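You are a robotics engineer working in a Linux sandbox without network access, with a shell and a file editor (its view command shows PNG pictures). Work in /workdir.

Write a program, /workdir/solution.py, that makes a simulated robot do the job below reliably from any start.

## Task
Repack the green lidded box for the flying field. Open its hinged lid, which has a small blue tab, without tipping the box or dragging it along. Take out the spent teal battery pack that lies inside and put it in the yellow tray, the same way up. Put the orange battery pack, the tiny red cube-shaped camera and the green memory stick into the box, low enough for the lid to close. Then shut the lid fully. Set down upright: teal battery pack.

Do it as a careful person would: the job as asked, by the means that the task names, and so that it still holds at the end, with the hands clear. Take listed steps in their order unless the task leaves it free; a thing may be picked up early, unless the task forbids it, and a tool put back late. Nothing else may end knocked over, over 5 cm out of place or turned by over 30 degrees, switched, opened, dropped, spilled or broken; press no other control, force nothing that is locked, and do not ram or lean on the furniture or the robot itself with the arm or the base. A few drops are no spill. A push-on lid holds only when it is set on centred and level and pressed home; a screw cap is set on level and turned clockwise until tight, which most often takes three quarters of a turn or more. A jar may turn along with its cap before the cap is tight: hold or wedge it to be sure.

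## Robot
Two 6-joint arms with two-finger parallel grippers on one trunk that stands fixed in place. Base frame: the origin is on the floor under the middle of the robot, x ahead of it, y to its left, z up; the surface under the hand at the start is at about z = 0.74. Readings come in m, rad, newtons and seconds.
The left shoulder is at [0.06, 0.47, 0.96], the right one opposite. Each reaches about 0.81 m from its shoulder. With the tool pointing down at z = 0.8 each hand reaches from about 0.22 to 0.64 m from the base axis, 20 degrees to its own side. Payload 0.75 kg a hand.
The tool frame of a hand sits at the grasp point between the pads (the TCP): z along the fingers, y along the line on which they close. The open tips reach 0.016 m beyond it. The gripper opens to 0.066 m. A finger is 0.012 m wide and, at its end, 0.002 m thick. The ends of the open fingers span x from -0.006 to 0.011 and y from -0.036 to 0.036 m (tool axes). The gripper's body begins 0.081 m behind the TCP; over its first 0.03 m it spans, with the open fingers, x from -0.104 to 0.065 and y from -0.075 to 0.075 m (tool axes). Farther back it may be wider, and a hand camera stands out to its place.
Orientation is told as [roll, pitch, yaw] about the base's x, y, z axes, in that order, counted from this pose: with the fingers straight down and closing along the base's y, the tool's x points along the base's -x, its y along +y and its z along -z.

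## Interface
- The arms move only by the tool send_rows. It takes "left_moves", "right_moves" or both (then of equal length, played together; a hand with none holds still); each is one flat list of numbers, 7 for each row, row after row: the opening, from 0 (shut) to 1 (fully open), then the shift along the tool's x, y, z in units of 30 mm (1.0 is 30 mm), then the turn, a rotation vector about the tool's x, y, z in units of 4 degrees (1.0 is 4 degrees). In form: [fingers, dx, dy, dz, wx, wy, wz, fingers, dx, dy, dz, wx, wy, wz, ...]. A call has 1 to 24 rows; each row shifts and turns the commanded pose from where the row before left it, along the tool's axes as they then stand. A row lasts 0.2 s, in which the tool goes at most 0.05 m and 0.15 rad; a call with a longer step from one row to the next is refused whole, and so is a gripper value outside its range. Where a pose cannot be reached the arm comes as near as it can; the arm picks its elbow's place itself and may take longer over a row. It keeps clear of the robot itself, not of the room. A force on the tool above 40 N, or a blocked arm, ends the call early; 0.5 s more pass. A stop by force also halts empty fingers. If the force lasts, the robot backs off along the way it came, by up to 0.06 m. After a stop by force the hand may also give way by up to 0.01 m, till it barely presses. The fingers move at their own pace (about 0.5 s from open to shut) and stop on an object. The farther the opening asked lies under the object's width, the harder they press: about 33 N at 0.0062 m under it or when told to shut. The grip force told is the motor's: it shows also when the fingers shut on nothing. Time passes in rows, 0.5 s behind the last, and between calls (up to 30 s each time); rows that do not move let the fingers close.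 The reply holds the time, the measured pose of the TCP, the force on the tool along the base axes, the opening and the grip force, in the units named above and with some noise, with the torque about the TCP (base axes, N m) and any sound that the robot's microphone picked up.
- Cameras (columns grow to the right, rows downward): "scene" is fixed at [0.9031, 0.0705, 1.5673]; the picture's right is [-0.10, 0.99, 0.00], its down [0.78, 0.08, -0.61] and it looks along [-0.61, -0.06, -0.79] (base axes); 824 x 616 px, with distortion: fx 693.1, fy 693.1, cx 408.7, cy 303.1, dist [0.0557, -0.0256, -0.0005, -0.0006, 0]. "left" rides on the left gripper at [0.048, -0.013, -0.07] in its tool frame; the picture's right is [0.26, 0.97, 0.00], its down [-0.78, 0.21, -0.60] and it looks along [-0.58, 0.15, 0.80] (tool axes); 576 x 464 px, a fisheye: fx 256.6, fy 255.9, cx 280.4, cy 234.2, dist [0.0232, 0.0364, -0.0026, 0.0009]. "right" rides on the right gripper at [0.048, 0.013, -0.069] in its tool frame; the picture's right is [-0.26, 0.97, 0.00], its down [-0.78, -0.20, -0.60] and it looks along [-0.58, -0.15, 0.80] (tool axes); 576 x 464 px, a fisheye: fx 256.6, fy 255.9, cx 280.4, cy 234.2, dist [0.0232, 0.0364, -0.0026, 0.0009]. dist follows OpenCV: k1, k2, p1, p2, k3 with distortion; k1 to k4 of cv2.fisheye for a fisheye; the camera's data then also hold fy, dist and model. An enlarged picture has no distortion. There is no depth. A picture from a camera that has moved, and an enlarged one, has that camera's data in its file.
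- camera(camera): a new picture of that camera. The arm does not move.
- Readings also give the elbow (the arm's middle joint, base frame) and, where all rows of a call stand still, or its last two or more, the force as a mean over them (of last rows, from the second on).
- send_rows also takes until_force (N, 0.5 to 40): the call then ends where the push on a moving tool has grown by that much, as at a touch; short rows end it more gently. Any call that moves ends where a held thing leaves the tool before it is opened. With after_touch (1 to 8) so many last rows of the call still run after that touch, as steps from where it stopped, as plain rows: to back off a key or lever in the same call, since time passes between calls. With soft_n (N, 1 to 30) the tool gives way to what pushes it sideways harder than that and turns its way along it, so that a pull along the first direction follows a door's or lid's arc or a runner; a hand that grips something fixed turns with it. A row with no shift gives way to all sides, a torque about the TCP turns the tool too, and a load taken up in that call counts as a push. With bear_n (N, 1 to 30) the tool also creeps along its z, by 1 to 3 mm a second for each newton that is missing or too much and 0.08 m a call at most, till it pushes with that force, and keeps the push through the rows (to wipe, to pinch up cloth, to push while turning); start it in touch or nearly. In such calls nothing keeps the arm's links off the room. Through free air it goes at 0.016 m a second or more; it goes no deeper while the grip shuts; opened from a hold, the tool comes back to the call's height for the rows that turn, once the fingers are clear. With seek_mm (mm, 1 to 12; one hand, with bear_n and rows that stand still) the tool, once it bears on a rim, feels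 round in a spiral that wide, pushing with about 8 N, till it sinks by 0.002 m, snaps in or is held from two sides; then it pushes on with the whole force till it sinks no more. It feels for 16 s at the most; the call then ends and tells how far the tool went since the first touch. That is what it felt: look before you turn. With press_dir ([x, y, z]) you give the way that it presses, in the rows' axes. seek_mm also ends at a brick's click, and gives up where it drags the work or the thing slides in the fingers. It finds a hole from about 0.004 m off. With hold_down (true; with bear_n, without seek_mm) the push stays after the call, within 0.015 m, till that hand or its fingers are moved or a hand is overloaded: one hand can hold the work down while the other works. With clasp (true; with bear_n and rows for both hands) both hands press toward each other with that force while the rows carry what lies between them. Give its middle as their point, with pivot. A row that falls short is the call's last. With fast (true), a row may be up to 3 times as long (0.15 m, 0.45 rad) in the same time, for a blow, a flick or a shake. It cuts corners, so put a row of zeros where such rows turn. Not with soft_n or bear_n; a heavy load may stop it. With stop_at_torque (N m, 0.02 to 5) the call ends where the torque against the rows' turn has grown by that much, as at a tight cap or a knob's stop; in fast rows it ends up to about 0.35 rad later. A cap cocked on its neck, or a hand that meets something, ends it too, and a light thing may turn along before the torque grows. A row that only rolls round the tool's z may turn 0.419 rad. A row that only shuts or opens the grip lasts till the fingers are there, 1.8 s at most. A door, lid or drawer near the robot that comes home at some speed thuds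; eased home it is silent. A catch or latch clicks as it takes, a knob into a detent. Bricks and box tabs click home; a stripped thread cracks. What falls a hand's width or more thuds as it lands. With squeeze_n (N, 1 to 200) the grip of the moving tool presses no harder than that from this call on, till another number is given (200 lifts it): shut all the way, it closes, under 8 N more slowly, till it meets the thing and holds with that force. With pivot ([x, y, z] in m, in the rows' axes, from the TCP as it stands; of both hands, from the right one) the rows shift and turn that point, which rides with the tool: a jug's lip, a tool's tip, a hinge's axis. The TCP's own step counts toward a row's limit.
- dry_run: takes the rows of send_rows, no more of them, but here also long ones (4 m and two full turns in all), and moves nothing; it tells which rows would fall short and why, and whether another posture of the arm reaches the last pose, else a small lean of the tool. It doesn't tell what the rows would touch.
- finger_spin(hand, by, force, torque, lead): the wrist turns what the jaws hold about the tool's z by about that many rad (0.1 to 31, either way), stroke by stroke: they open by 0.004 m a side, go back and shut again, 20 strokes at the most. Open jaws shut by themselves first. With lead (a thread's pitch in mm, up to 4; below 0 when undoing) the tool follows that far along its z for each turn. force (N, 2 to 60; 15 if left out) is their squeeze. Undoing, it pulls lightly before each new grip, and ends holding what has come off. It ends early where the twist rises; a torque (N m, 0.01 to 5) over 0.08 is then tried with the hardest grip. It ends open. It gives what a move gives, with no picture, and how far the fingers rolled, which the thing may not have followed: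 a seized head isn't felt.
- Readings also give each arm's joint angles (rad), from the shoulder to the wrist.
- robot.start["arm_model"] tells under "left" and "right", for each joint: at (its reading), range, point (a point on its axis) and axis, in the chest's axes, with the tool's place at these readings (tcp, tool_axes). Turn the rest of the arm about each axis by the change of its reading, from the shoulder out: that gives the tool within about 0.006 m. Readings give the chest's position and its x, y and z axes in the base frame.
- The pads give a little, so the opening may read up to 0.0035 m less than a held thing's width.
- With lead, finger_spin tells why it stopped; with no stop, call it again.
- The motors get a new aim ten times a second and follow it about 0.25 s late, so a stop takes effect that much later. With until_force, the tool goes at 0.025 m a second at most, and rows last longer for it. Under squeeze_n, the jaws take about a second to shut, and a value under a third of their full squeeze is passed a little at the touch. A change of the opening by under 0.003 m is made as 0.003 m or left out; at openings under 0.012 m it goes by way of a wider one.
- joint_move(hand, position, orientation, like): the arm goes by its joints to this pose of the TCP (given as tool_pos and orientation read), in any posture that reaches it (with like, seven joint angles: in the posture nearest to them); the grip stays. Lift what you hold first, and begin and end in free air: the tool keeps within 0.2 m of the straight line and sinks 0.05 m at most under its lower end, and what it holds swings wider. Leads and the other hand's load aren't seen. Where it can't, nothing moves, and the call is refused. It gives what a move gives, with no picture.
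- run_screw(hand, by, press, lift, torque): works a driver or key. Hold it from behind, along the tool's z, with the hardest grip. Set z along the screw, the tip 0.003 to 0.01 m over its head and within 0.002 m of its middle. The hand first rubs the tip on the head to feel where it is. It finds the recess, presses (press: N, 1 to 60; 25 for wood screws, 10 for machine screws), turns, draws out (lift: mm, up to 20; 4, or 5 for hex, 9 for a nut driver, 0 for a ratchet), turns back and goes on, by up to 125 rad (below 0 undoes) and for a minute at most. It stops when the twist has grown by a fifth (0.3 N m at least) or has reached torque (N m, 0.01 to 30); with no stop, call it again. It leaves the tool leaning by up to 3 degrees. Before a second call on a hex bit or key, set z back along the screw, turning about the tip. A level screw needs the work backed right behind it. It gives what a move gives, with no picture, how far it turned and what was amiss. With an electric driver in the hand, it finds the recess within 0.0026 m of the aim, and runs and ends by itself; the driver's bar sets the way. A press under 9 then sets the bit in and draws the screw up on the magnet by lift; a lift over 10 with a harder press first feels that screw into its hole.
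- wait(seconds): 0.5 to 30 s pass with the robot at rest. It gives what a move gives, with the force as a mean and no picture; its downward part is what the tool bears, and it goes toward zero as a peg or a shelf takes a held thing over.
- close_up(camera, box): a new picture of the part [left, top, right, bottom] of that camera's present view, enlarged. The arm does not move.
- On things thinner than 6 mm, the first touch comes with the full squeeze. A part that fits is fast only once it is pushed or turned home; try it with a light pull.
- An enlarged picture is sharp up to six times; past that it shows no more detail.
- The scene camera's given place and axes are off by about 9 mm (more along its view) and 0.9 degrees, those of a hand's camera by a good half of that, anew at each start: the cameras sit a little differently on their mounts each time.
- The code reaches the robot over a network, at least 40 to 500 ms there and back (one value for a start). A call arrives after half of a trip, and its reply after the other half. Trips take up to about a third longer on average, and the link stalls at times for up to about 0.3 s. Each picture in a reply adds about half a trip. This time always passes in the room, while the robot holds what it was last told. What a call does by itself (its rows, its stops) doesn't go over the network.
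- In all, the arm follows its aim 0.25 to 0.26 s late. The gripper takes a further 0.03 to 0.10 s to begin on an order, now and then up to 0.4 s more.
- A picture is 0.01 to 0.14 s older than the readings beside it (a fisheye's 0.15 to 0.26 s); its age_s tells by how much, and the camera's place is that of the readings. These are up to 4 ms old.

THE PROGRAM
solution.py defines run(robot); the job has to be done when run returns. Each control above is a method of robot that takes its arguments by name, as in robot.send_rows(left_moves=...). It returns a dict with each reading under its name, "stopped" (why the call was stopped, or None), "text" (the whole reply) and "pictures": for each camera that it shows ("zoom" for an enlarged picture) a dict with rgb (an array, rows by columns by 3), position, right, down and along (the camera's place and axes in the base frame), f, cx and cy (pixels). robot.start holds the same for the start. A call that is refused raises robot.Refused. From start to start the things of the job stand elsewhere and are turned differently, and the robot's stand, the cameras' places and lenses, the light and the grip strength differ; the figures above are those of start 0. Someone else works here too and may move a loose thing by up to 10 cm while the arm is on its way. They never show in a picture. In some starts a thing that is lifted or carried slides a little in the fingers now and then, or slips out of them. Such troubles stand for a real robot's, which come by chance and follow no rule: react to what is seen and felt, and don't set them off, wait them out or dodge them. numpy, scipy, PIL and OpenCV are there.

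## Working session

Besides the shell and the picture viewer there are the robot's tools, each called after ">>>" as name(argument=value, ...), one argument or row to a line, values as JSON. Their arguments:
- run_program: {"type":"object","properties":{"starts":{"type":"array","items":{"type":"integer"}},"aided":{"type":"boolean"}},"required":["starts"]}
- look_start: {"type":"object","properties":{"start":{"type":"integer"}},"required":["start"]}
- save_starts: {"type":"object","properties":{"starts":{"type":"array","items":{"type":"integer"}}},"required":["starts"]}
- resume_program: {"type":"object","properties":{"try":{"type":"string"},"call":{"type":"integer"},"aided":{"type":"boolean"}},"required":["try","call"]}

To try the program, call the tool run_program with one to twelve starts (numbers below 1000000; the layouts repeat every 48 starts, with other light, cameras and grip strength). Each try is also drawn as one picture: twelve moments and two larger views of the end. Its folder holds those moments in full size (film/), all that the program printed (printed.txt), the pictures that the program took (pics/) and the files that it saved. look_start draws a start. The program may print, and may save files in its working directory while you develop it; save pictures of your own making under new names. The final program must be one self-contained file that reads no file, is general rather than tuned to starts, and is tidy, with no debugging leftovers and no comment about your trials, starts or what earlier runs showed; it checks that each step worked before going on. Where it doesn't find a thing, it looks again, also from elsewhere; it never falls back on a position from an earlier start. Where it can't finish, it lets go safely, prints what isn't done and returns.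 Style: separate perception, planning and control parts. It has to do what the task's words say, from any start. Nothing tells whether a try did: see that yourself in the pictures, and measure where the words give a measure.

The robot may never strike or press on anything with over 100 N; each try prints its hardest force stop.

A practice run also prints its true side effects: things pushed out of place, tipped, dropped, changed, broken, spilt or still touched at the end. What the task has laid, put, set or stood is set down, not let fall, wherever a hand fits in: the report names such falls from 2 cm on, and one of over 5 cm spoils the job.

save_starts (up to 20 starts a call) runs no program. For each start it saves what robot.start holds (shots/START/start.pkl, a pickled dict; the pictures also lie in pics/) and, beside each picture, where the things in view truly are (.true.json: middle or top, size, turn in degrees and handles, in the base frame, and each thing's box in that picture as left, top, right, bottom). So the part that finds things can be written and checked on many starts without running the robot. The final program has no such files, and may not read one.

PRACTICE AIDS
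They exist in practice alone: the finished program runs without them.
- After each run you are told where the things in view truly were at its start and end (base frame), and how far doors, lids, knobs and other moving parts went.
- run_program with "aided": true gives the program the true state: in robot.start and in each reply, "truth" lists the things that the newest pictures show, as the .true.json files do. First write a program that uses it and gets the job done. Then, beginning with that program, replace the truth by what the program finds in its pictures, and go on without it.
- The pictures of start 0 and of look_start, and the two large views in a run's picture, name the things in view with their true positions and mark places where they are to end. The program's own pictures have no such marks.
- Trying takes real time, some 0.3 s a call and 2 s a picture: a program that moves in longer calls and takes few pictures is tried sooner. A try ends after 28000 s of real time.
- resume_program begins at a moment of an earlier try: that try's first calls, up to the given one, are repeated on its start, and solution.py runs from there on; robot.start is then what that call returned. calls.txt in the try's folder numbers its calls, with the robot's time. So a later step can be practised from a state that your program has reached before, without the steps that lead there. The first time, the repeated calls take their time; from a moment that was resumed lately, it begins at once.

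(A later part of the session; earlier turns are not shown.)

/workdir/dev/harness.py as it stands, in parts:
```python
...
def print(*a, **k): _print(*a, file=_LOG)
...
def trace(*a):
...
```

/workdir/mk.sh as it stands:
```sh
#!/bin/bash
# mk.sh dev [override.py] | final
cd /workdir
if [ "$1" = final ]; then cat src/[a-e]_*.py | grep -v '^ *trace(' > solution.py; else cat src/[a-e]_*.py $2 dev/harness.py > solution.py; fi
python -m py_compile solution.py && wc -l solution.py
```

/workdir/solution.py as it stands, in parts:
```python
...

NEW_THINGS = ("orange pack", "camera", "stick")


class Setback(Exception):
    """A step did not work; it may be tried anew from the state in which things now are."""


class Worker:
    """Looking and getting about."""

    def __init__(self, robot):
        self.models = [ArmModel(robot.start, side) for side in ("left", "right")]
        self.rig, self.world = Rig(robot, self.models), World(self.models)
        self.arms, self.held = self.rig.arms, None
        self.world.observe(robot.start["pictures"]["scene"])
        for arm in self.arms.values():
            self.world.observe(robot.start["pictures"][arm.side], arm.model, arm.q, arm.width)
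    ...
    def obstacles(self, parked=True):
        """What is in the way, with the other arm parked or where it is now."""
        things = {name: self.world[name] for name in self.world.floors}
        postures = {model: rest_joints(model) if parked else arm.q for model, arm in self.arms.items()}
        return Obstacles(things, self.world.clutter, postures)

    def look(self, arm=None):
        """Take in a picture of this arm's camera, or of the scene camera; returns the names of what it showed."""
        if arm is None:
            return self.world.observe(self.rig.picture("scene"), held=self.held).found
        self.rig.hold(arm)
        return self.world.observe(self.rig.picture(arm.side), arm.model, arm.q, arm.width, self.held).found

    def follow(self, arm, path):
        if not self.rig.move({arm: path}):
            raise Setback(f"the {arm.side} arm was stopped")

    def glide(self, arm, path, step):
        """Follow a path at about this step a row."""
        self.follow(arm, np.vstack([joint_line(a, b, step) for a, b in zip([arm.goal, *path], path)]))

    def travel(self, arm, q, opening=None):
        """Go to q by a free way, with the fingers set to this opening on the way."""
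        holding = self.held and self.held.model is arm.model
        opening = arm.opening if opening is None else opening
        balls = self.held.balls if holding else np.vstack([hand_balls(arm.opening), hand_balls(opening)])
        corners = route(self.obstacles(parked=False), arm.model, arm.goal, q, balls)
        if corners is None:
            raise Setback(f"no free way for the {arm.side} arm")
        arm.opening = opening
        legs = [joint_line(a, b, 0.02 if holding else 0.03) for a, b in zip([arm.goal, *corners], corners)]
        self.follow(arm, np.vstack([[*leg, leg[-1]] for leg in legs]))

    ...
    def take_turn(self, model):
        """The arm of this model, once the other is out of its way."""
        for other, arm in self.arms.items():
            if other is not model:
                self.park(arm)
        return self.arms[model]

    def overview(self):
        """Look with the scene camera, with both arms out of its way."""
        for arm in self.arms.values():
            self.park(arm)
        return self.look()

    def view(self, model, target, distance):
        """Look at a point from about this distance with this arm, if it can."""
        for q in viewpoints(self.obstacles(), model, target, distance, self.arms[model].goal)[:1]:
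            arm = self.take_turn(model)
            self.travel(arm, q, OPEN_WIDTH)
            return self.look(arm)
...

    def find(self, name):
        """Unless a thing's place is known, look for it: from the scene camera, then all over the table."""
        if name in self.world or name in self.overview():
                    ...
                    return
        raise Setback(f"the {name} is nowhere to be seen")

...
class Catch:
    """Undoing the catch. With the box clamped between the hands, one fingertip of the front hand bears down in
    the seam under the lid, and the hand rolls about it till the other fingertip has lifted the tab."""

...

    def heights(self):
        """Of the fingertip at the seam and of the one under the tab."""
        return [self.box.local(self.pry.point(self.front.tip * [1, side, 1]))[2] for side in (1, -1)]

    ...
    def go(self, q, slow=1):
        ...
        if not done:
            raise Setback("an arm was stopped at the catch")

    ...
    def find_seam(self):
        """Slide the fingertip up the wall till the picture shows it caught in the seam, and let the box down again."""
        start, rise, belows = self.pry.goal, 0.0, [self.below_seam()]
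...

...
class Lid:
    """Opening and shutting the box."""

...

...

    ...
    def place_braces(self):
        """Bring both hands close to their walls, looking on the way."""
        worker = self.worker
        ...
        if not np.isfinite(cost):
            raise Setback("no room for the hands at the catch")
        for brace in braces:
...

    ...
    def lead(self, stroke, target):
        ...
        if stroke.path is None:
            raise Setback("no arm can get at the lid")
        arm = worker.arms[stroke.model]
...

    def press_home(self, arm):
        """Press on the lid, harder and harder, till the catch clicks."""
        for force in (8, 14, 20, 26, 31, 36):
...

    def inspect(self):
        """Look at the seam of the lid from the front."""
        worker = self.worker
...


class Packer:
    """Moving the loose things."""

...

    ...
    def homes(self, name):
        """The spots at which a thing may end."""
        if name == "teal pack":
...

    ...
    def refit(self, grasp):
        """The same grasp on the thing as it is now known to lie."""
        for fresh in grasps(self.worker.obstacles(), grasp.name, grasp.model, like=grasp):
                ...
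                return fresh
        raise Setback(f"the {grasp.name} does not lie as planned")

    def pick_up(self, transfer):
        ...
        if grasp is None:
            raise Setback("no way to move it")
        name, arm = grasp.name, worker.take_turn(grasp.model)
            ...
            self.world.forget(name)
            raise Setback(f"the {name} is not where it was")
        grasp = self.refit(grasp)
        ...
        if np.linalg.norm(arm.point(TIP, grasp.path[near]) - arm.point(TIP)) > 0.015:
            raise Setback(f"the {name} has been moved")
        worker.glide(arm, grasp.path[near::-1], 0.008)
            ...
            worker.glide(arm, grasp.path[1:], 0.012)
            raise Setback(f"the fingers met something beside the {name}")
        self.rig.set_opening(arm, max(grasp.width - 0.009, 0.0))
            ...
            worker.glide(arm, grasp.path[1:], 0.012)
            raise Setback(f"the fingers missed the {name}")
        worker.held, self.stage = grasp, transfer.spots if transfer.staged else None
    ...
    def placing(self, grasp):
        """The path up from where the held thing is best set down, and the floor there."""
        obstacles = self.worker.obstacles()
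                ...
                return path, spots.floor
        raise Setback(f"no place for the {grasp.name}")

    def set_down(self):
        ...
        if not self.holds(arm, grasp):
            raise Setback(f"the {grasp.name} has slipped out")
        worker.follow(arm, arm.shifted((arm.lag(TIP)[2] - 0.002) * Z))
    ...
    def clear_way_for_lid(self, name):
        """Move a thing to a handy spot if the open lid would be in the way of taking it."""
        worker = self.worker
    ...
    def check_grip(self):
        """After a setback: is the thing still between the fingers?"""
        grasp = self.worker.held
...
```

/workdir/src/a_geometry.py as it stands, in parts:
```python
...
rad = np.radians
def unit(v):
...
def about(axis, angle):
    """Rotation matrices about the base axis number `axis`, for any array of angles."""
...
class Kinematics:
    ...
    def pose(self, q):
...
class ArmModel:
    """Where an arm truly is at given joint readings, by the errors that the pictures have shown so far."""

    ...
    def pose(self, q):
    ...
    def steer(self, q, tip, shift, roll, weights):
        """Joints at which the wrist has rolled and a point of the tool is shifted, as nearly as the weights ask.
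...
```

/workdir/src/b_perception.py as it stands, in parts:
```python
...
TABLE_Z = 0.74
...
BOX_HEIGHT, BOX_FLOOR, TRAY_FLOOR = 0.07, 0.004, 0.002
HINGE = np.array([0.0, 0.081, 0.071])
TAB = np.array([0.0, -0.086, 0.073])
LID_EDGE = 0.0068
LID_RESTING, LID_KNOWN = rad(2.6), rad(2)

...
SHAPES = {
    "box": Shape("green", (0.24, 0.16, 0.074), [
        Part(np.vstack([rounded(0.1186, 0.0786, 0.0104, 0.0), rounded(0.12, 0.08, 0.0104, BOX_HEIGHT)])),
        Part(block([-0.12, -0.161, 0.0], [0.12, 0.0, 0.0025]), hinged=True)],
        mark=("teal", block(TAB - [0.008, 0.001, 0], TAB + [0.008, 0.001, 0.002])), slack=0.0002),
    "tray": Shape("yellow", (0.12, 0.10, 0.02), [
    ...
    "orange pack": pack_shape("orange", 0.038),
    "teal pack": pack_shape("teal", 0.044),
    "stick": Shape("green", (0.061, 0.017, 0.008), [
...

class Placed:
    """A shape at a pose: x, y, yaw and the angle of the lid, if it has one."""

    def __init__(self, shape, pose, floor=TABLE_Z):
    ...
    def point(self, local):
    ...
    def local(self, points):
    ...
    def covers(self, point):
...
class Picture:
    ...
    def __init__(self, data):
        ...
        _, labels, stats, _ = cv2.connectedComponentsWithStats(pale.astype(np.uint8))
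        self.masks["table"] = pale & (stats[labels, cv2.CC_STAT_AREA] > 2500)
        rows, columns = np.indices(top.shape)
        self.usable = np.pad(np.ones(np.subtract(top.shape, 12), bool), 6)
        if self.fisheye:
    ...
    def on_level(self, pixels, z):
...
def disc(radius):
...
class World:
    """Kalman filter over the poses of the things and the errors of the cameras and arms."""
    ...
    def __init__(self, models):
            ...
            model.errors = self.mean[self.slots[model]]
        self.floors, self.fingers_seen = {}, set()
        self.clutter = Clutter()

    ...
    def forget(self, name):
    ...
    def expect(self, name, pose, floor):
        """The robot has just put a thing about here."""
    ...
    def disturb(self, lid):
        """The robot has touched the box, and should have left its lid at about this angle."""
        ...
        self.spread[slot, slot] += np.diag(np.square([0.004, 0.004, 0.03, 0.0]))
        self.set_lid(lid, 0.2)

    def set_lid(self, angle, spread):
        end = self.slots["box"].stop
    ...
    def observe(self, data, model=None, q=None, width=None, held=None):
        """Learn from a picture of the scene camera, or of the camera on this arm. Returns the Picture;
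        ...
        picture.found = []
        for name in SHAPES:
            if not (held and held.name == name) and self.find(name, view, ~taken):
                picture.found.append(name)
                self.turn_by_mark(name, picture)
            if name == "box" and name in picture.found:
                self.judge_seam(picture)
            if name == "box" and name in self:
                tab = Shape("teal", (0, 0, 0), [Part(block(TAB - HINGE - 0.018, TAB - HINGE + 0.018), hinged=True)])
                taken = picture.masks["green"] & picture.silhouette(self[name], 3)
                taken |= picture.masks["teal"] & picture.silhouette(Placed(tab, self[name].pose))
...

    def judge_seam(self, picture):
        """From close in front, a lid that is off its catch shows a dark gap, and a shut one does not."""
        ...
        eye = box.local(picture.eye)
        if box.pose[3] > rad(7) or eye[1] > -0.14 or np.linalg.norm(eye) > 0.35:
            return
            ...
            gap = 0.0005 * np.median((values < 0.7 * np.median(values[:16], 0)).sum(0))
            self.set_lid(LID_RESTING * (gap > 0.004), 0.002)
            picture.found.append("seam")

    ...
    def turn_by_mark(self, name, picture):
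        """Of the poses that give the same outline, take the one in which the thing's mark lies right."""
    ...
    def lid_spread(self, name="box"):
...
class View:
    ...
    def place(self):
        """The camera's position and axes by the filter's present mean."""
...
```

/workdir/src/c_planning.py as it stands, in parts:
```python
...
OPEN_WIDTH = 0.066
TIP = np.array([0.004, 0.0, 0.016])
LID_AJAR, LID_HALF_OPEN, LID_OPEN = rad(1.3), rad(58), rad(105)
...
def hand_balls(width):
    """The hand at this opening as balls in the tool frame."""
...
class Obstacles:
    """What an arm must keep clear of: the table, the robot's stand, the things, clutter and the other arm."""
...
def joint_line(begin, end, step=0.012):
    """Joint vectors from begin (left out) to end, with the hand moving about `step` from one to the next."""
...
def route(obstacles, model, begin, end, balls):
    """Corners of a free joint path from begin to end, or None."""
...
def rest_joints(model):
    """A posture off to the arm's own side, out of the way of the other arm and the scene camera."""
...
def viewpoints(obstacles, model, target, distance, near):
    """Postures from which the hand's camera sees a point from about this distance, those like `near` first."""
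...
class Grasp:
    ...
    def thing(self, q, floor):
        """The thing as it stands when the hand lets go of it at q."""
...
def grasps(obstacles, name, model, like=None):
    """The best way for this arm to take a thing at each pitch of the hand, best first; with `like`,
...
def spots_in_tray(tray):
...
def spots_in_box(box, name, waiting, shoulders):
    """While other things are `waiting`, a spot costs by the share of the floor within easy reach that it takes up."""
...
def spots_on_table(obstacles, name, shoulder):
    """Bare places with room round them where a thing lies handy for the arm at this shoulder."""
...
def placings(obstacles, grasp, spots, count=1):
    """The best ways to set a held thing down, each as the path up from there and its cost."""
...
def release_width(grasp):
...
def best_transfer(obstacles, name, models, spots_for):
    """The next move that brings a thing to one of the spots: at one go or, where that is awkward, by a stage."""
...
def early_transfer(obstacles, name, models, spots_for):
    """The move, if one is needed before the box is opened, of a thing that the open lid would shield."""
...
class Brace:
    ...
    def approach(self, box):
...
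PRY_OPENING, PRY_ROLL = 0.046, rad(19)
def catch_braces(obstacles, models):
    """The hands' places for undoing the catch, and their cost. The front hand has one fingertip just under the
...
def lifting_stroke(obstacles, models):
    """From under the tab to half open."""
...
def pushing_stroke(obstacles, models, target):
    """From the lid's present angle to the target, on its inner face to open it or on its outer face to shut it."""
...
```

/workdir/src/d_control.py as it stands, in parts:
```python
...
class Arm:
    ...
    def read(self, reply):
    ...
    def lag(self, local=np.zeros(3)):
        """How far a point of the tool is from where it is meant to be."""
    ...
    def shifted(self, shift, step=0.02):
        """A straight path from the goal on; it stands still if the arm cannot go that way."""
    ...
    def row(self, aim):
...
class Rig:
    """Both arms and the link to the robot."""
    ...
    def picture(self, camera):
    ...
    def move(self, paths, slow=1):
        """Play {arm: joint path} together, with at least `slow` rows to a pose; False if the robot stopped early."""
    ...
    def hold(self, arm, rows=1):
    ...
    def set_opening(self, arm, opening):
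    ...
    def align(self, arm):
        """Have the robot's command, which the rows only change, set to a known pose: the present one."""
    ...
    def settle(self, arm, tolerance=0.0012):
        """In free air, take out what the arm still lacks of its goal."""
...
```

View /workdir/v/a.png

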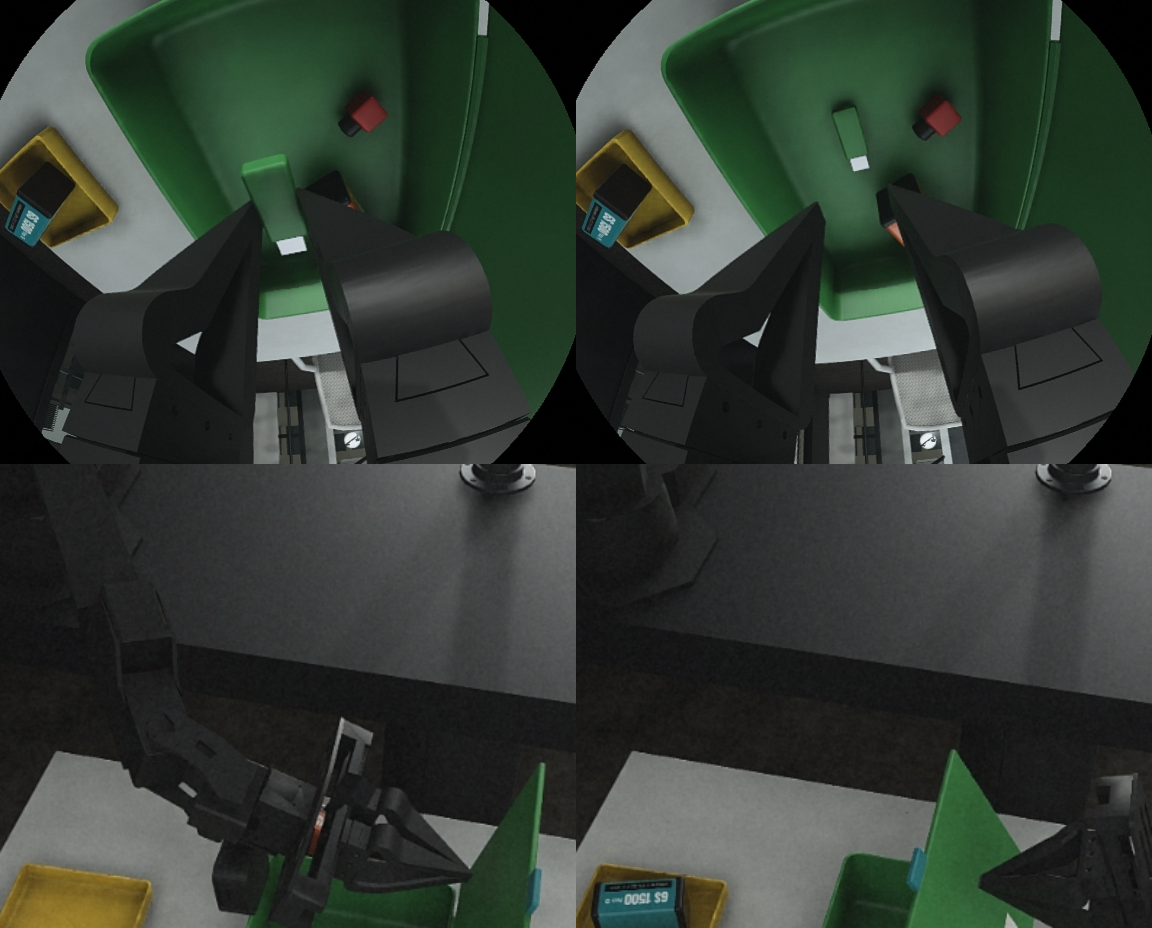

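```bash
cd /workdir && cp -r src /tmp/src_037 && python - <<'E'
p='src/b_perception.py'; s=open(p).read()
s=s.replace("LID_RESTING, LID_KNOWN = rad(2.6), rad(2)","LID_RESTING, LID_DOWN, LID_KNOWN = rad(2.6), rad(7), rad(2)")
s=s.replace('''        self.masks["table"] = pale & (stats[labels, cv2.CC_STAT_AREA] > 2500)
''','''        self.masks["table"] = pale & (stats[labels, cv2.CC_STAT_AREA] > 2500)
        self.masks["metal"] = pale & ~self.masks["table"]
''')
s=s.replace('''        self.floors, self.fingers_seen = {}, set()
''','''        self.floors, self.fingers_seen, self.latched = {}, set(), True
''')
s=s.replace('''        self.set_lid(lid, 0.2)
''','''        self.set_lid(lid, 0.2)
        self.latched = None
''')
s=s.replace('''        if box.pose[3] > rad(7) or eye[1]''','''        if box.pose[3] > LID_DOWN or eye[1]''')
s=s.replace('''            self.set_lid(LID_RESTING * (gap > 0.004), 0.002)
''','''            self.latched = bool(gap < 0.004)
            self.set_lid(0.0 if self.latched else LID_RESTING, 0.002)
''')
s=s.replace('''        for name in SHAPES:
            if not (held and held.name == name) and self.find(name, view, ~taken):
                picture.found.append(name)
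                self.turn_by_mark(name, picture)
''','''        for name in SHAPES:
            if held and held.name == name:
                continue
            if self.find(name, view, ~taken):
                picture.found.append(name)
                self.turn_by_mark(name, picture)
            elif name in NEW_THINGS and "box" in picture.found and self.glimpse(name, picture):
                picture.found.append(name)
''')
s=s.replace('''    def judge_seam(self, picture):''','''    def glimpse(self, name, picture):
        """Whether a thing that cannot be made out whole shows in the open box: the green stick does by its plug."""
        box, floor = self["box"], TABLE_Z + BOX_FLOOR
        if box.pose[3] < rad(80) or self.floors.get(name, floor) != floor:
            return False
        colour, area = ("metal", PLUG_AREA) if name == "stick" else (SHAPES[name].colour, SHAPES[name].size[1] ** 2)
        _, labels, stats, middles = cv2.connectedComponentsWithStats((picture.masks[colour] & picture.usable).astype(np.uint8))
        for label in 1 + np.argsort(-stats[1:, cv2.CC_STAT_AREA])[:12]:
            spot, mouth = (picture.on_level(middles[label], floor + z)[0] for z in (SHAPES[name].size[2] / 2, BOX_HEIGHT))
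            size = stats[label, cv2.CC_STAT_AREA] * (np.linalg.norm(spot - picture.eye) / picture.focal[0]) ** 2
            if box.covers(spot) and box.covers(mouth) and 0.3 < size / area < 6:
                near, far = (cv2.dilate((labels == label).astype(np.uint8), disc(radius)) > 0 for radius in (2, 6))
                if name != "stick" or picture.masks["green"][far & ~near].mean() > 0.7:
                    if name not in self or np.linalg.norm(self[name].origin - spot) > 0.045:
                        self.expect(name, [*spot[:2], box.pose[2], 0.0], floor)
                    return True
        return False

    def judge_seam(self, picture):''')
s=s.replace('''LID_EDGE = 0.0068
''','''LID_EDGE, PLUG_AREA = 0.0068, 1.4e-4
''')
s=s.replace('''

class Placed:''','''NEW_THINGS = ("orange pack", "camera", "stick")


class Placed:''')
open(p,'w').write(s)
E
cat > src/e_task.py <<'E'


# ----------------------------------------------------------------------------
# The job
# ----------------------------------------------------------------------------

class Setback(Exception):
    """A step did not work; it may be tried anew from the state in which things now are."""


class Worker:
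    """Looking and getting about."""

    def __init__(self, robot):
        self.models = [ArmModel(robot.start, side) for side in ("left", "right")]
        self.rig, self.world = Rig(robot, self.models), World(self.models)
        self.arms, self.held = self.rig.arms, None
        self.world.observe(robot.start["pictures"]["scene"])
        for arm in self.arms.values():
            self.world.observe(robot.start["pictures"][arm.side], arm.model, arm.q, arm.width)
        for arm in self.arms.values():
            self.rig.align(arm)

    def obstacles(self, parked=True):
        """What is in the way, with the other arm parked or where it is now."""
        things = {name: self.world[name] for name in self.world.floors}
        postures = {model: rest_joints(model) if parked else arm.q for model, arm in self.arms.items()}
        return Obstacles(things, self.world.clutter, postures)

    def look(self, arm=None):
        """Take in a picture of this arm's camera, or of the scene camera; returns the names of what it showed."""
        if arm is None:
            return self.world.observe(self.rig.picture("scene"), held=self.held).found
        self.rig.hold(arm)
        return self.world.observe(self.rig.picture(arm.side), arm.model, arm.q, arm.width, self.held).found

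    def follow(self, arm, path):
        if not self.rig.move({arm: path}):
            raise Setback(f"the {arm.side} arm was stopped")

    def glide(self, arm, path, step):
        """Follow a path at about this step a row."""
        self.follow(arm, np.vstack([joint_line(a, b, step) for a, b in zip([arm.goal, *path], path)]))

    def travel(self, arm, q, opening=None):
        """Go to q by a free way, with the fingers set to this opening on the way."""
        if not np.isfinite(q).all():
            raise Setback(f"that is out of the {arm.side} arm's reach")
        holding = self.held and self.held.model is arm.model
        opening = arm.opening if opening is None or holding else opening
        balls = self.held.balls if holding else np.vstack([hand_balls(arm.opening), hand_balls(opening)])
        corners = route(self.obstacles(parked=False), arm.model, arm.goal, q, balls)
        if corners is None:
            self.follow(arm, arm.shifted(-0.04 * arm.model.pose(arm.goal)[1][:, 2]))
            raise Setback(f"no free way for the {arm.side} arm")
        arm.opening = opening
        legs = [joint_line(a, b, 0.02 if holding else 0.03) for a, b in zip([arm.goal, *corners], corners)]
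        self.follow(arm, np.vstack([[*leg, leg[-1]] for leg in legs]))

    def park(self, arm):
        if np.any(abs(arm.goal - rest_joints(arm.model)) > 0.1):
            self.travel(arm, rest_joints(arm.model))

    def take_turn(self, model):
        """The arm of this model, once the other is out of its way."""
        for other, arm in self.arms.items():
            if other is not model:
                self.park(arm)
        return self.arms[model]

    def overview(self):
        """Look with the scene camera, with both arms out of its way."""
        for arm in self.arms.values():
            self.park(arm)
        return self.look()

    def view(self, model, target, distance):
        """Look at a point from about this distance with this arm, if it can."""
        for q in viewpoints(self.obstacles(), model, target, distance, self.arms[model].goal)[:1]:
            arm = self.take_turn(model)
            self.travel(arm, q, OPEN_WIDTH)
            return self.look(arm)
        return []

    def nearest_first(self, spot):
        return sorted(self.models, key=lambda model: np.linalg.norm(spot - model.kin.shoulder))

    def find(self, name):
        """Unless a thing's place is known, look for it: from the scene camera, then all over the table."""
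        if name in self.world or name in self.overview():
            return
        spots = [self.world[holder].origin for holder in ("box", "tray") if holder in self.world]
        spots += [np.array([x, y, TABLE_Z]) for y in (-0.2, 0.0, 0.2) for x in (0.28, 0.5)]
        for spot in spots:
            for model in self.nearest_first(spot):
                if name in self.view(model, spot, 0.27):
                    return
        raise Setback(f"the {name} is nowhere to be seen")

    def survey(self):
        """Let each arm look at the box from two places or more, which also shows how far its readings are off."""
        self.find("box")
        for model in self.models:
            for count, (offset, distance) in enumerate(((0.06, 0.34), (0.14, 0.24), (0.22, 0.2), (0.0, 0.22))):
                if count < 2 or model not in self.world.fingers_seen:
                    middle = self.world["box"].origin
                    self.view(model, middle + offset * unit((model.kin.shoulder - middle) * [1, 1, 0]), distance)
        return True


class Catch:
    """Undoing the catch. With the box clamped between the hands, one fingertip of the front hand bears down in
    the seam under the lid, and the hand rolls about it till the other fingertip has lifted the tab."""

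    DOWN_FORCE = 10.0

    def __init__(self, worker, front, rear):
        self.worker, self.rig, self.box = worker, worker.rig, worker.world["box"]
        self.front, self.rear = front, rear
        self.pry, self.stay = worker.arms[front.model], worker.arms[rear.model]

    def heights(self):
        """Of the fingertip at the seam and of the one under the tab."""
        return [self.box.local(self.pry.point(self.front.tip * [1, side, 1]))[2] for side in (1, -1)]

    def below_seam(self):
        pry = self.pry
        below = self.worker.world.below_seam(self.rig.picture(pry.side), pry.model, pry.q, self.front.tip)
        trace("below", round(below * 1e3, 1))
        return below

    def steered(self, q, rise=0.0, roll=0.0):
        weights = np.diag([0.25, 1, 1]) @ self.box.axes.T
        return self.pry.model.steer(q, self.front.tip, rise * Z, self.front.end * roll, weights)

    def go(self, q, slow=1):
        done = self.rig.move({self.pry: [q], self.stay: [self.stay.goal]}, slow)
        trace("catch", self.box.local(self.pry.point(self.front.tip, q))[2].round(4) * 1e3, self.box.local(self.pry.point(self.front.tip)) * 1e3, round(self.heights()[1] * 1e3, 1), self.box.local(self.stay.point(self.rear.tip)) * 1e3, "A", self.box.local(self.pry.point(self.front.tip * [1, -1, 1]))[:2] * 1e3, "roll", round((self.pry.aim - self.pry.q)[5] * 30 / PRY_OPENING * self.front.end))
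        if not done:
            raise Setback("an arm was stopped at the catch")

    def clamp(self, force, down=0.0):
        self.pry.push(force * self.box.axes @ self.front.inward - down * Z, self.front.tip)
        self.stay.push(force * self.box.axes @ self.rear.inward - down / 2 * Z, self.rear.tip)
        trace("clamp", force, down)
        self.go(self.pry.goal, slow=4)

    def find_seam(self):
        """Slide the fingertip up the wall till the picture shows it caught in the seam, and let the box down again."""
        start, rise, belows = self.pry.goal, 0.0, [self.below_seam()]
        seam = self.heights()[0] + belows[0]
        while rise < 0.02:
            rise += 0.003 if belows[-1] > 0.003 else 0.0015
            self.go(self.steered(start, rise))
            belows.append(self.below_seam())
            lifted = self.heights()[0] + belows[-1] - seam
            if belows[-1] > 0.002:
                seam += lifted / 2
            caught = belows[-1] < 0.0015 and lifted > 0.0012 and belows[-2] - belows[-1] < 0.0006
            if caught or lifted > 0.004 or belows[-1] < -0.003:
                break
        self.go(self.steered(start, rise - max(lifted, 0.0) - 0.001))

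    def prise(self):
        start, seam = self.pry.goal, self.heights()[0]
        for roll in np.arange(rad(5), 2 * PRY_ROLL, rad(2.5)):
            self.go(self.steered(start, roll=roll))
            pivot, lifter = self.heights()
            if abs(pivot - seam) > 0.005 or lifter > pivot:
                break

    def undo(self, squeeze):
        try:
            self.pry.push(np.zeros(3))
            self.go(self.steered(self.pry.goal, self.front.point[2] - self.heights()[0]))
            for force in (6, 12):
                self.clamp(force)
            self.find_seam()
            self.clamp(squeeze, self.DOWN_FORCE)
            self.prise()
            for share in (0.4, 0.0):
                self.clamp(share * squeeze, share * self.DOWN_FORCE)
        finally:
            self.worker.world.disturb(LID_RESTING / 2)
            for arm in (self.pry, self.stay):
                arm.push(np.zeros(3))
            self.rig.move({self.pry: self.pry.shifted(self.box.axes @ [0, -0.03, 0.012], 0.006),
                           self.stay: self.stay.shifted(self.box.axes @ [0, 0.003, 0])})
        self.worker.follow(self.pry, self.pry.shifted(self.box.axes @ [0, -0.04, 0.04]))
        self.worker.look(self.pry)


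class Lid:
    """Opening and shutting the box."""

    def __init__(self, worker):
        self.worker, self.rig, self.world = worker, worker.rig, worker.world
        self.squeeze = 25.0

    def angle(self):
        return self.world["box"].pose[3]

    def is_known(self):
        return self.world.lid_spread() < LID_KNOWN and (self.angle() > LID_DOWN or self.world.latched is not None)

    def is_shut(self):
        return self.angle() < LID_DOWN and self.world.latched

    def measure(self):
        """Look till it is known how far the lid stands open or, if it is down, whether its catch holds."""
        worker = self.worker
        looks = [self.inspect if self.angle() < LID_DOWN else worker.look, worker.overview, self.inspect]
        looks += [lambda model=model: worker.view(model, self.world["box"].origin, 0.36) for model in worker.models]
        for look in looks:
            if not self.is_known():
                look()
        if not self.is_known():
            raise Setback("the lid cannot be made out")

    def inspect(self):
        """Look at the seam of the lid from the front."""
        worker = self.worker
        front, _, _ = catch_braces(worker.obstacles(), worker.models)
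        arm = worker.take_turn(front.model)
        worker.travel(arm, front.approach(self.world["box"])[0], OPEN_WIDTH)
        self.world.set_lid(self.angle(), 0.2)
        worker.look(arm)

    def open_further(self):
        """One step towards the open lid; True if it is seen to be open."""
        self.measure()
        if self.angle() > LID_OPEN - rad(9):
            return True
        if self.is_shut():
            self.undo_catch()
        elif self.angle() < rad(35):
            self.lead(lifting_stroke(self.worker.obstacles(parked=False), self.worker.models), LID_HALF_OPEN)
        else:
            self.push(LID_OPEN)
        return False

    def shut_further(self):
        """One step towards the shut lid; True if it is seen to be shut."""
        self.measure()
        if self.is_shut():
            return True
        self.push(LID_HALF_OPEN if self.angle() > LID_HALF_OPEN + rad(15) else 0.0)
        return False

    def place_braces(self):
        """Bring both hands close to their walls, looking on the way."""
        worker = self.worker
        *braces, cost = catch_braces(worker.obstacles(), worker.models)
        if not np.isfinite(cost):
            raise Setback("no room for the hands at the catch")
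        planned = self.world["box"]
        for brace in braces:
            arm = worker.arms[brace.model]
            worker.travel(arm, brace.approach(self.world["box"])[0], brace.opening)
            for stage in (1, 2):
                worker.look(arm)
                box = self.world["box"]
                q = brace.approach(box)[stage]
                if np.linalg.norm(box.origin - planned.origin) > 0.02 or not np.isfinite(q).all():
                    raise Setback("the box has been moved")
                worker.glide(arm, [q], 0.012)
                self.rig.settle(arm)
            arm.push(np.zeros(3))
            self.rig.hold(arm)
        return braces

    def undo_catch(self):
        catch = Catch(self.worker, *self.place_braces())
        squeeze, self.squeeze = self.squeeze, min(self.squeeze + 3, 31)
        catch.undo(squeeze)

    def push(self, target):
        stroke = pushing_stroke(self.worker.obstacles(), self.worker.models, target)
        if stroke.model:
            self.worker.take_turn(stroke.model)
        self.lead(stroke, target)

    def lead(self, stroke, target):
        worker = self.worker
        if stroke.path is None:
            raise Setback("no arm can get at the lid")
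        arm = worker.arms[stroke.model]
        trace("stroke", arm.side, round(stroke.cost, 1), round(np.degrees(target)))
        worker.travel(arm, stroke.path[0], 0.0)
        self.rig.settle(arm)
        try:
            worker.glide(arm, stroke.path[1:-1], 0.007)
        finally:
            _, back, up = self.world["box"].local(arm.point(TIP)) - HINGE
            self.world.disturb(np.clip(np.arctan2(up, -back), *sorted([self.angle(), target])))
        trace("led", arm.lag(TIP) * 1e3)
        if target == 0:
            self.press_home(arm)
        worker.glide(arm, stroke.path[-1:], 0.012)

    def press_home(self, arm):
        """Press on the lid, harder and harder, till the catch clicks."""
        for force in (8, 14, 20, 26, 31, 36):
            if "click" in self.rig.text:
                break
            arm.push(-force * Z, TIP)
            done = self.rig.hold(arm, 3)
            trace("press", force, self.world["box"].local(arm.point(TIP)) * 1e3)
            if not done:
                break
        arm.push(np.zeros(3))
        self.rig.hold(arm)


class Packer:
    """Moving the loose things."""

    def __init__(self, worker):
        self.worker, self.rig, self.world = worker, worker.rig, worker.world
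        self.stage = None

    def is_home(self, name):
        floor = TRAY_FLOOR if name == "teal pack" else BOX_FLOOR
        return name in self.world and self.world[name].floor == TABLE_Z + floor

    def homes(self, name):
        """The spots at which a thing may end."""
        if name == "teal pack":
            return spots_in_tray(self.world["tray"])
        waiting = sum(other != name and not self.is_home(other) for other in NEW_THINGS)
        return spots_in_box(self.world["box"], name, waiting, [model.kin.shoulder for model in self.worker.models])

    def bring_nearer(self, name):
        """Move a thing to its place, or to a spot on the way there; True if it is in its place."""
        worker = self.worker
        if not worker.held:
            worker.find("tray" if name == "teal pack" else "box")
            worker.find(name)
            if self.is_home(name):
                return True
            self.pick_up(best_transfer(worker.obstacles(), name, worker.models, lambda _: self.homes(name)))
        self.set_down()
        return self.is_home(name)

    def clear_way_for_lid(self, name):
        """Move a thing to a handy spot if the open lid would be in the way of taking it."""
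        worker = self.worker
        if not worker.held:
            worker.find(name)
            transfer = early_transfer(worker.obstacles(), name, worker.models, lambda _: self.homes(name))
            if transfer.grasp is None:
                return True
            self.pick_up(transfer)
        self.set_down()
        return True

    def refit(self, grasp):
        """The same grasp on the thing as it is now known to lie."""
        for fresh in grasps(self.worker.obstacles(), grasp.name, grasp.model, like=grasp):
            if fresh.cost < grasp.cost + 6:
                return fresh
        raise Setback(f"the {grasp.name} does not lie as planned")

    def pick_up(self, transfer):
        worker, grasp = self.worker, transfer.grasp
        if grasp is None:
            raise Setback("no way to move it")
        name, arm = grasp.name, worker.take_turn(grasp.model)
        trace("pick", name, arm.side, grasp.choice, round(grasp.cost, 1), round(transfer.cost, 1), transfer.staged)
        worker.travel(arm, grasp.path[-1], grasp.opening)
        if name not in worker.look(arm):
            self.world.forget(name)
            raise Setback(f"the {name} is not where it was")
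        grasp = self.refit(grasp)
        worker.travel(arm, grasp.path[-1])
        near = len(grasp.path) // 2
        worker.glide(arm, grasp.path[:near - 1:-1], 0.012)
        self.rig.settle(arm)
        worker.look(arm)
        grasp = self.refit(grasp)
        if np.linalg.norm(arm.point(TIP, grasp.path[near]) - arm.point(TIP)) > 0.015:
            raise Setback(f"the {name} has been moved")
        worker.glide(arm, grasp.path[near::-1], 0.008)
        trace("down", arm.lag(TIP) * 1e3)
        if np.linalg.norm(arm.lag(TIP)) > 0.008:
            worker.glide(arm, grasp.path[1:], 0.012)
            raise Setback(f"the fingers met something beside the {name}")
        self.rig.set_opening(arm, max(grasp.width - 0.009, 0.0))
        trace("shut", round(arm.width * 1e3, 1), arm.lag(TIP) * 1e3)
        self.world.forget(name)
        if not self.holds(arm, grasp):
            self.rig.set_opening(arm, grasp.opening)
            worker.glide(arm, grasp.path[1:], 0.012)
            raise Setback(f"the fingers missed the {name}")
        worker.held, self.stage = grasp, transfer.spots if transfer.staged else None
        worker.glide(arm, grasp.path[1:], 0.01)

    @staticmethod
    def holds(arm, grasp):
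        return -0.005 < arm.width - grasp.width < 0.006

    def check_grip(self):
        """After a setback: is the thing still between the fingers?"""
        grasp = self.worker.held
        if grasp and not self.holds(self.worker.arms[grasp.model], grasp):
            self.worker.held = None

    def placing(self, grasp, anywhere):
        """The path up from where the held thing is best set down, and the floor there."""
        obstacles = self.worker.obstacles()
        choices = [] if anywhere else [self.stage or self.homes(grasp.name)]
        for spots in choices + [spots_on_table(obstacles, grasp.name, grasp.model.kin.shoulder)]:
            for path, cost in placings(obstacles, grasp, spots):
                trace("placing", round(cost, 1), spots.floor)
                return path, spots.floor
        raise Setback(f"no place for the {grasp.name}")

    def set_down(self, anywhere=False):
        """Set the held thing down in its place or else on the table, and see where it then lies."""
        worker, grasp = self.worker, self.worker.held
        arm = worker.arms[grasp.model]
        worker.travel(arm, self.placing(grasp, anywhere)[0][-1])
        worker.look(arm)
        path, floor = self.placing(grasp, anywhere)
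        worker.travel(arm, path[-1])
        self.rig.settle(arm)
        worker.glide(arm, path[::-1], 0.008)
        for _ in range(8):
            trace("touch", arm.lag(TIP) * 1e3, round(arm.width * 1e3, 1))
            if arm.lag(TIP)[2] > 0.0045:
                break
            worker.follow(arm, arm.shifted(-0.003 * Z))
        if not self.holds(arm, grasp):
            raise Setback(f"the {grasp.name} has slipped out")
        worker.follow(arm, arm.shifted((arm.lag(TIP)[2] - 0.002) * Z))
        self.rig.set_opening(arm, release_width(grasp))
        thing, worker.held = grasp.thing(arm.q, floor), None
        self.world.expect(grasp.name, thing.pose, floor)
        worker.glide(arm, path[1:], 0.01)
        if not any(grasp.name in look() for look in (lambda: worker.look(arm), lambda: worker.view(arm.model, thing.origin, 0.24))):
            self.world.forget(grasp.name)
            raise Setback(f"the {grasp.name} is not where it was set down")

    def let_go(self):
        """Set down whatever is still held."""
        if self.worker.held:
            self.set_down(anywhere=True)
        return True


class Job:
    """The steps in their order. Each is repeated till it finds its goal reached."""

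    TRIES = 9

    def __init__(self, robot):
        self.worker = Worker(robot)
        self.lid, self.packer = Lid(self.worker), Packer(self.worker)

    def persist(self, step, *arguments):
        for _ in range(self.TRIES):
            try:
                if step(*arguments):
                    return True
            except Exception as setback:
                print("Setback:", setback)
                trace("SETBACK", setback, "" if isinstance(setback, Setback) else _tb.format_exc())
                self.packer.check_grip()
        return False

    def all_packed(self):
        """Look over the table once more, and put right what is not in its place."""
        self.worker.overview()
        return all(self.packer.bring_nearer(name) for name in ("teal pack", *NEW_THINGS))

    def hands_clear(self):
        self.worker.overview()
        return True

    def do(self):
        """Returns the steps that are not done."""
        lid, packer = self.lid, self.packer
        steps = [("finding the box", self.worker.survey),
                 *((f"getting at the {name}", packer.clear_way_for_lid, name) for name in NEW_THINGS),
                 ("opening the lid", lid.open_further),
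                 ("putting the teal pack in the tray", packer.bring_nearer, "teal pack"),
                 *((f"putting the {name} in the box", packer.bring_nearer, name) for name in NEW_THINGS),
                 ("checking the contents", self.all_packed),
                 ("shutting the lid", lid.shut_further)]
        while steps and self.persist(*steps[0][1:]):
            steps.pop(0)
        self.persist(packer.let_go)
        self.persist(self.hands_clear)
        return [step[0] for step in steps]


def run(robot):
    undone = Job(robot).do()
    print("Not done: " + "; ".join(undone) if undone else "The box is repacked and shut.")
E
cat > dev/fs.py <<'E'
# summary of full runs: fs.py RUN [starts] ; V=1 for more
import sys,glob,re,os
for f in sorted(glob.glob(f'/workdir/runs/{sys.argv[1]}_start*/log.txt'),key=lambda f:int(re.search(r'start(\d+)',f)[1])):
    s=re.search(r'start(\d+)',f)[1]
    if len(sys.argv)>2 and s not in sys.argv[2:]: continue
    out=[]
    for l in open(f):
        l=l.rstrip(); m=re.match(r'\[(\d+)\] (\S+) ?(.*)',l)
        if not m:
            if l.startswith(('Not done','The box','calls','  File','Trace')) or 'Error' in l: out.append(l[:150])
            continue
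        n,k,r=m.groups(); a=r.split('|')[0].strip()
        if k=='SETBACK': out.append(f'<{n} {a[:70]}>')
        elif k=='!!':
            if 'heard' in a and a.startswith('['): out.append('{%s %s}'%(n,re.search(r"heard: ([^']*)",a)[1][:25]))
            else: out.append('{%s %s}'%(n,a[:60]))
        elif k=='pick':
            w=a.split(); out.append(f"{w[0][:3]}:{'L' if 'left' in a else 'R'}{w[-3]}/{w[-2]}"+('S' if w[-1]=='True' else ''))
        elif k=='stroke': w=a.split(); out.append(f'lid{w[2]}:{w[0][0].upper()}{w[1]}')
        elif k=='clamp' and float(a.split()[0])>20: out.append('catch')
    print(s,' '.join(out))
E
./mk.sh dev
```

```text
2108 solution.py
```

>>> run_program(
  starts=[0,1,2,4,5,6],
  aided=true,
)

```text
start 0: the program ran to its end; ended at 562 s after 252 calls; force stops 0; side effects: none; picture: runs/038_start0/film.png
truly, at the start (base frame, m): battery safe lid middle [0.544, -0.001, 0.813], turned to -0.0 degrees (shut 0.0, open 115.0); yellow reject tray middle [0.263, -0.174, 0.75], turned -85.0 degrees; battery pack middle [0.247, 0.045, 0.759], turned -154.0 degrees; battery safe middle [0.544, 0.0, 0.775], turned 0.0 degrees; mini camera middle [0.489, 0.128, 0.749], turned -119.0 degrees; memory stick middle [0.389, 0.197, 0.744], turned 147.0 degrees; capacitor middle [0.279, 0.332, 0.751], turned 45.0 degrees; paper cup middle [0.401, 0.395, 0.786], turned 133.0 degrees
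truly, at the end (base frame, m): battery safe lid middle [0.542, 0.004, 0.813], turned to -0.0 degrees (shut 0.0, open 115.0); battery pack middle [0.269, -0.169, 0.766], turned 93.0 degrees; yellow reject tray middle [0.264, -0.172, 0.75], turned -85.0 degrees; battery pack middle [0.576, -0.033, 0.763], turned -32.0 degrees; battery safe middle [0.542, 0.005, 0.775], turned 2.0 degrees; mini camera middle [0.493, -0.035, 0.753], turned -96.0 degrees; memory stick middle [0.501, 0.0, 0.748], turned -28.0 degrees; paper cup middle [0.401, 0.395, 0.786], turned 133.0 degrees; capacitor middle [0.279, 0.332, 0.751], turned 45.0 degrees; half-built quadcopter middle [0.563, 0.484, 0.758], turned 63.0 degrees
truly, parts that move: battery safe lid turns from 0 (shut) to 115 (open) degrees: -0 at the start, -0 to 105.6 on the way, -0 at the end

start 1: the program ran to its end; ended at 563 s after 268 calls; force stops 0; side effects: none; picture: runs/038_start1/film.png
truly, at the start (base frame, m): battery safe lid middle [0.46, 0.087, 0.813], turned to -0.0 degrees (shut 0.0, open 115.0); yellow reject tray middle [0.386, -0.188, 0.75], turned 122.0 degrees; battery pack middle [0.288, 0.023, 0.759], turned -96.0 degrees; battery safe middle [0.46, 0.088, 0.775], turned 0.0 degrees; mini camera middle [0.286, 0.145, 0.749], turned -13.0 degrees; memory stick middle [0.241, 0.275, 0.744], turned 145.0 degrees; capacitor middle [0.279, 0.332, 0.751], turned 45.0 degrees; paper cup middle [0.401, 0.395, 0.786], turned 133.0 degrees
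truly, at the end (base frame, m): battery safe lid middle [0.458, 0.092, 0.813], turned to -0.0 degrees (shut 0.0, open 115.0); battery pack middle [0.388, -0.188, 0.766], turned -50.0 degrees; yellow reject tray middle [0.386, -0.188, 0.75], turned 122.0 degrees; battery pack middle [0.501, 0.115, 0.763], turned -131.0 degrees; battery safe middle [0.458, 0.093, 0.775], turned 3.0 degrees; mini camera middle [0.41, 0.121, 0.753], turned -12.0 degrees; memory stick middle [0.393, 0.074, 0.748], turned 167.0 degrees; paper cup middle [0.401, 0.395, 0.786], turned 133.0 degrees; capacitor middle [0.279, 0.332, 0.751], turned 45.0 degrees; half-built quadcopter middle [0.563, 0.484, 0.758], turned 63.0 degrees
truly, parts that move: battery safe lid turns from 0 (shut) to 115 (open) degrees: -0 at the start, -0 to 104.8 on the way, -0 at the end

start 2: the program ran to its end; ended at 495 s after 242 calls; force stops 0; side effects: cup team tipped; cup team was pushed out of place; picture: runs/038_start2/film.png
truly, at the start (base frame, m): battery safe lid middle [0.51, 0.01, 0.813], turned to -0.0 degrees (shut 0.0, open 115.0); yellow reject tray middle [0.327, -0.278, 0.75], turned -40.0 degrees; battery pack middle [0.344, -0.017, 0.759], turned 84.0 degrees; battery safe middle [0.51, 0.011, 0.775], turned 0.0 degrees; mini camera middle [0.287, 0.193, 0.749], turned 115.0 degrees; memory stick middle [0.302, 0.078, 0.744], turned -24.0 degrees; capacitor middle [0.329, 0.232, 0.751], turned 45.0 degrees; paper cup middle [0.451, 0.295, 0.786], turned 133.0 degrees; capacitor middle [0.387, 0.353, 0.751], turned 96.0 degrees
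truly, at the end (base frame, m): battery safe lid middle [0.504, 0.017, 0.813], turned to -0.0 degrees (shut 0.0, open 115.0); battery pack middle [0.331, -0.279, 0.766], turned 140.0 degrees; yellow reject tray middle [0.328, -0.277, 0.75], turned -40.0 degrees; battery pack middle [0.534, 0.035, 0.763], turned 32.0 degrees; battery safe middle [0.504, 0.017, 0.775], turned 2.0 degrees; mini camera middle [0.472, 0.002, 0.753], turned -103.0 degrees; memory stick middle [0.446, 0.043, 0.748], turned -89.0 degrees; capacitor middle [0.387, 0.353, 0.751], turned 96.0 degrees; paper cup middle [0.433, 0.259, 0.772], turned 130.0 degrees; capacitor middle [0.329, 0.232, 0.751], turned 45.0 degrees; half-built quadcopter middle [0.613, 0.384, 0.758], turned 63.0 degrees
truly, parts that move: battery safe lid turns from 0 (shut) to 115 (open) degrees: -0 at the start, -0 to 105.7 on the way, -0 at the end

start 4: the program ran to its end; ended at 638 s after 303 calls; force stops 0; side effects: none; picture: runs/038_start4/film.png
truly, at the start (base frame, m): battery safe lid middle [0.524, -0.001, 0.813], turned to -0.0 degrees (shut 0.0, open 115.0); yellow reject tray middle [0.311, -0.219, 0.75], turned 36.0 degrees; battery pack middle [0.306, -0.013, 0.759], turned -178.0 degrees; battery safe middle [0.524, 0.0, 0.775], turned 0.0 degrees; mini camera middle [0.386, 0.118, 0.749], turned 49.0 degrees; memory stick middle [0.312, 0.17, 0.744], turned 154.0 degrees; capacitor middle [0.279, 0.332, 0.751], turned 45.0 degrees; paper cup middle [0.401, 0.395, 0.786], turned 133.0 degrees
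truly, at the end (base frame, m): battery safe lid middle [0.519, 0.007, 0.813], turned to -0.0 degrees (shut 0.0, open 115.0); battery pack middle [0.311, -0.219, 0.766], turned -160.0 degrees; yellow reject tray middle [0.311, -0.219, 0.75], turned 36.0 degrees; battery safe middle [0.519, 0.007, 0.775], turned 2.0 degrees; memory stick middle [0.449, 0.037, 0.748], turned -88.0 degrees; paper cup middle [0.401, 0.395, 0.786], turned 133.0 degrees; capacitor middle [0.337, 0.453, 0.751], turned 96.0 degrees; capacitor middle [0.279, 0.332, 0.751], turned 45.0 degrees; half-built quadcopter middle [0.563, 0.484, 0.758], turned 63.0 degrees
truly, parts that move: battery safe lid turns from 0 (shut) to 115 (open) degrees: -0 at the start, -0 to 105.3 on the way, -0 at the end

start 5: the program ran to its end; ended at 603 s after 284 calls; force stops 0; side effects: none; picture: runs/038_start5/film.png
truly, at the start (base frame, m): battery safe lid middle [0.51, -0.099, 0.813], turned to -0.0 degrees (shut 0.0, open 115.0); yellow reject tray middle [0.318, -0.273, 0.75], turned 129.0 degrees; battery pack middle [0.297, -0.104, 0.759], turned -23.0 degrees; battery safe middle [0.51, -0.098, 0.775], turned 0.0 degrees; mini camera middle [0.448, 0.1, 0.749], turned -25.0 degrees; memory stick middle [0.308, -0.037, 0.744], turned 39.0 degrees; capacitor middle [0.329, 0.282, 0.751], turned 45.0 degrees; paper cup middle [0.451, 0.345, 0.786], turned 133.0 degrees
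truly, at the end (base frame, m): battery safe lid middle [0.506, -0.097, 0.813], turned to -0.0 degrees (shut 0.0, open 115.0); battery pack middle [0.318, -0.271, 0.766], turned -51.0 degrees; yellow reject tray middle [0.32, -0.271, 0.75], turned 129.0 degrees; battery safe middle [0.506, -0.096, 0.775], turned 3.0 degrees; paper cup middle [0.451, 0.345, 0.786], turned 133.0 degrees; capacitor middle [0.329, 0.282, 0.751], turned 45.0 degrees; half-built quadcopter middle [0.613, 0.434, 0.758], turned 63.0 degrees
truly, parts that move: battery safe lid turns from 0 (shut) to 115 (open) degrees: -0 at the start, -0 to 105 on the way, -0 at the end

start 6: the program ran to its end; ended at 459 s after 235 calls; force stops 0; side effects: none; picture: runs/038_start6/film.png
truly, at the start (base frame, m): battery safe lid middle [0.495, -0.001, 0.813], turned to -0.0 degrees (shut 0.0, open 115.0); yellow reject tray middle [0.342, -0.204, 0.75], turned 154.0 degrees; battery pack middle [0.28, -0.07, 0.759], turned 92.0 degrees; battery safe middle [0.495, 0.0, 0.775], turned 0.0 degrees; mini camera middle [0.344, 0.134, 0.749], turned -88.0 degrees; memory stick middle [0.33, -0.014, 0.744], turned 92.0 degrees; capacitor middle [0.279, 0.332, 0.751], turned 45.0 degrees; paper cup middle [0.401, 0.395, 0.786], turned 133.0 degrees
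truly, at the end (base frame, m): battery safe lid middle [0.492, 0.005, 0.813], turned to -0.0 degrees (shut 0.0, open 115.0); battery pack middle [0.346, -0.204, 0.766], turned -177.0 degrees; yellow reject tray middle [0.342, -0.204, 0.75], turned 154.0 degrees; battery pack middle [0.537, 0.025, 0.763], turned 33.0 degrees; battery safe middle [0.492, 0.006, 0.775], turned 3.0 degrees; mini camera middle [0.414, -0.023, 0.753], turned -91.0 degrees; memory stick middle [0.43, 0.047, 0.748], turned 94.0 degrees; paper cup middle [0.401, 0.395, 0.786], turned 133.0 degrees; capacitor middle [0.337, 0.453, 0.751], turned 96.0 degrees; capacitor middle [0.279, 0.332, 0.751], turned 45.0 degrees; half-built quadcopter middle [0.563, 0.484, 0.758], turned 63.0 degrees; speed controller middle [0.444, 0.618, 0.743], turned 31.0 degrees; power lead middle [0.34, 0.662, 0.744], turned -82.0 degrees
truly, parts that move: battery safe lid turns from 0 (shut) to 115 (open) degrees: -0 at the start, -0 to 105.8 on the way, -0 at the end
```

```bash
cd /workdir && python dev/fs.py 038 | cut -c1-1200
```

```text
0 catch lid58:R3.4 lid105:R3.6 tea:R5.2/5.8 ora:L2.8/16.2 cam:L3.1/14.8 sti:L2.0/13.1 lid58:L0.8 lid0:L2.7 {241 click} The box is repacked and shut. calls 252 real 792 sim 561.6 box [-2.  4.  0.] y2 t0 lid -0.0
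1 catch lid58:R2.8 lid105:L4.7 tea:L0.2/1.8S tea:R0.0/0.1 <127 the teal pack does not lie as planned> tea:R0.2/0.3 <130 the teal pack does not lie as planned> tea:R0.5/0.6 ora:L1.2/4.5 cam:L0.9/3.5 sti:L8.9/9.1 lid58:L0.5 lid0:L1.0 {257 click} The box is repacked and shut. calls 268 real 782 sim 562.9 box [-2.  5.  0.] y3 t0 lid -0.0
2 catch lid58:R2.4 lid105:R2.9 tea:R4.7/5.2 ora:R6.2/13.4 cam:L0.3/7.5 <152 the camera does not lie as planned> cam:L8.7/15.9 sti:R5.1/9.9 lid58:L0.6 lid0:L1.8 {231 click} The box is repacked and shut. calls 242 real 711 sim 494.8 box [-6.  5.  0.] y2 t0 lid -0.0
4 catch lid58:R2.2 lid105:R2.2 tea:R5.0/5.5 ora:R0.7/9.9 {128 stopped in row 20 (right hand): the held thing left the tool} <128 the right arm was stopped> ora:R2.0/12.0 {144 stopped in row 10 (right hand): the held thing left the tool} <144 the right arm was stopped> ora:R0.7/10.0 cam:L2.1/11.0 sti:L0.6/19.9S sti:R1.8/5.8 <266 the stick is not where it was set down> lid58:L0.6 lid0:L2.3 {292 click} The box is repacked and shut. calls 303 real 885 sim 637.2 box [-5.  6.  0.] y2 t0 lid -0.0
5 catch lid58:R2.0 lid105:R1.3 tea:R0.4/0.5 ora:R0.9/5.8 cam:L0.1/3.5S cam:R0.1/2.6 sti:R0.5/1.1 lid58:L1.5 lid0:R3.1 {276 click} The box is repacked and shut. calls 284 real 831 sim 602.8 box [-4.  3.  0.] y3 t0 lid -0.0
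6 catch lid58:R2.2 lid105:R2.5 tea:R2.7/4.0 ora:R9.7/16.3 cam:L1.3/9.1 sti:R1.0/3.3 lid58:L0.7 lid0:L1.8 {225 click} The box is repacked and shut. calls 235 real 662 sim 459.3 box [-3.  6.  0.] y3 t0 lid -0.0
```

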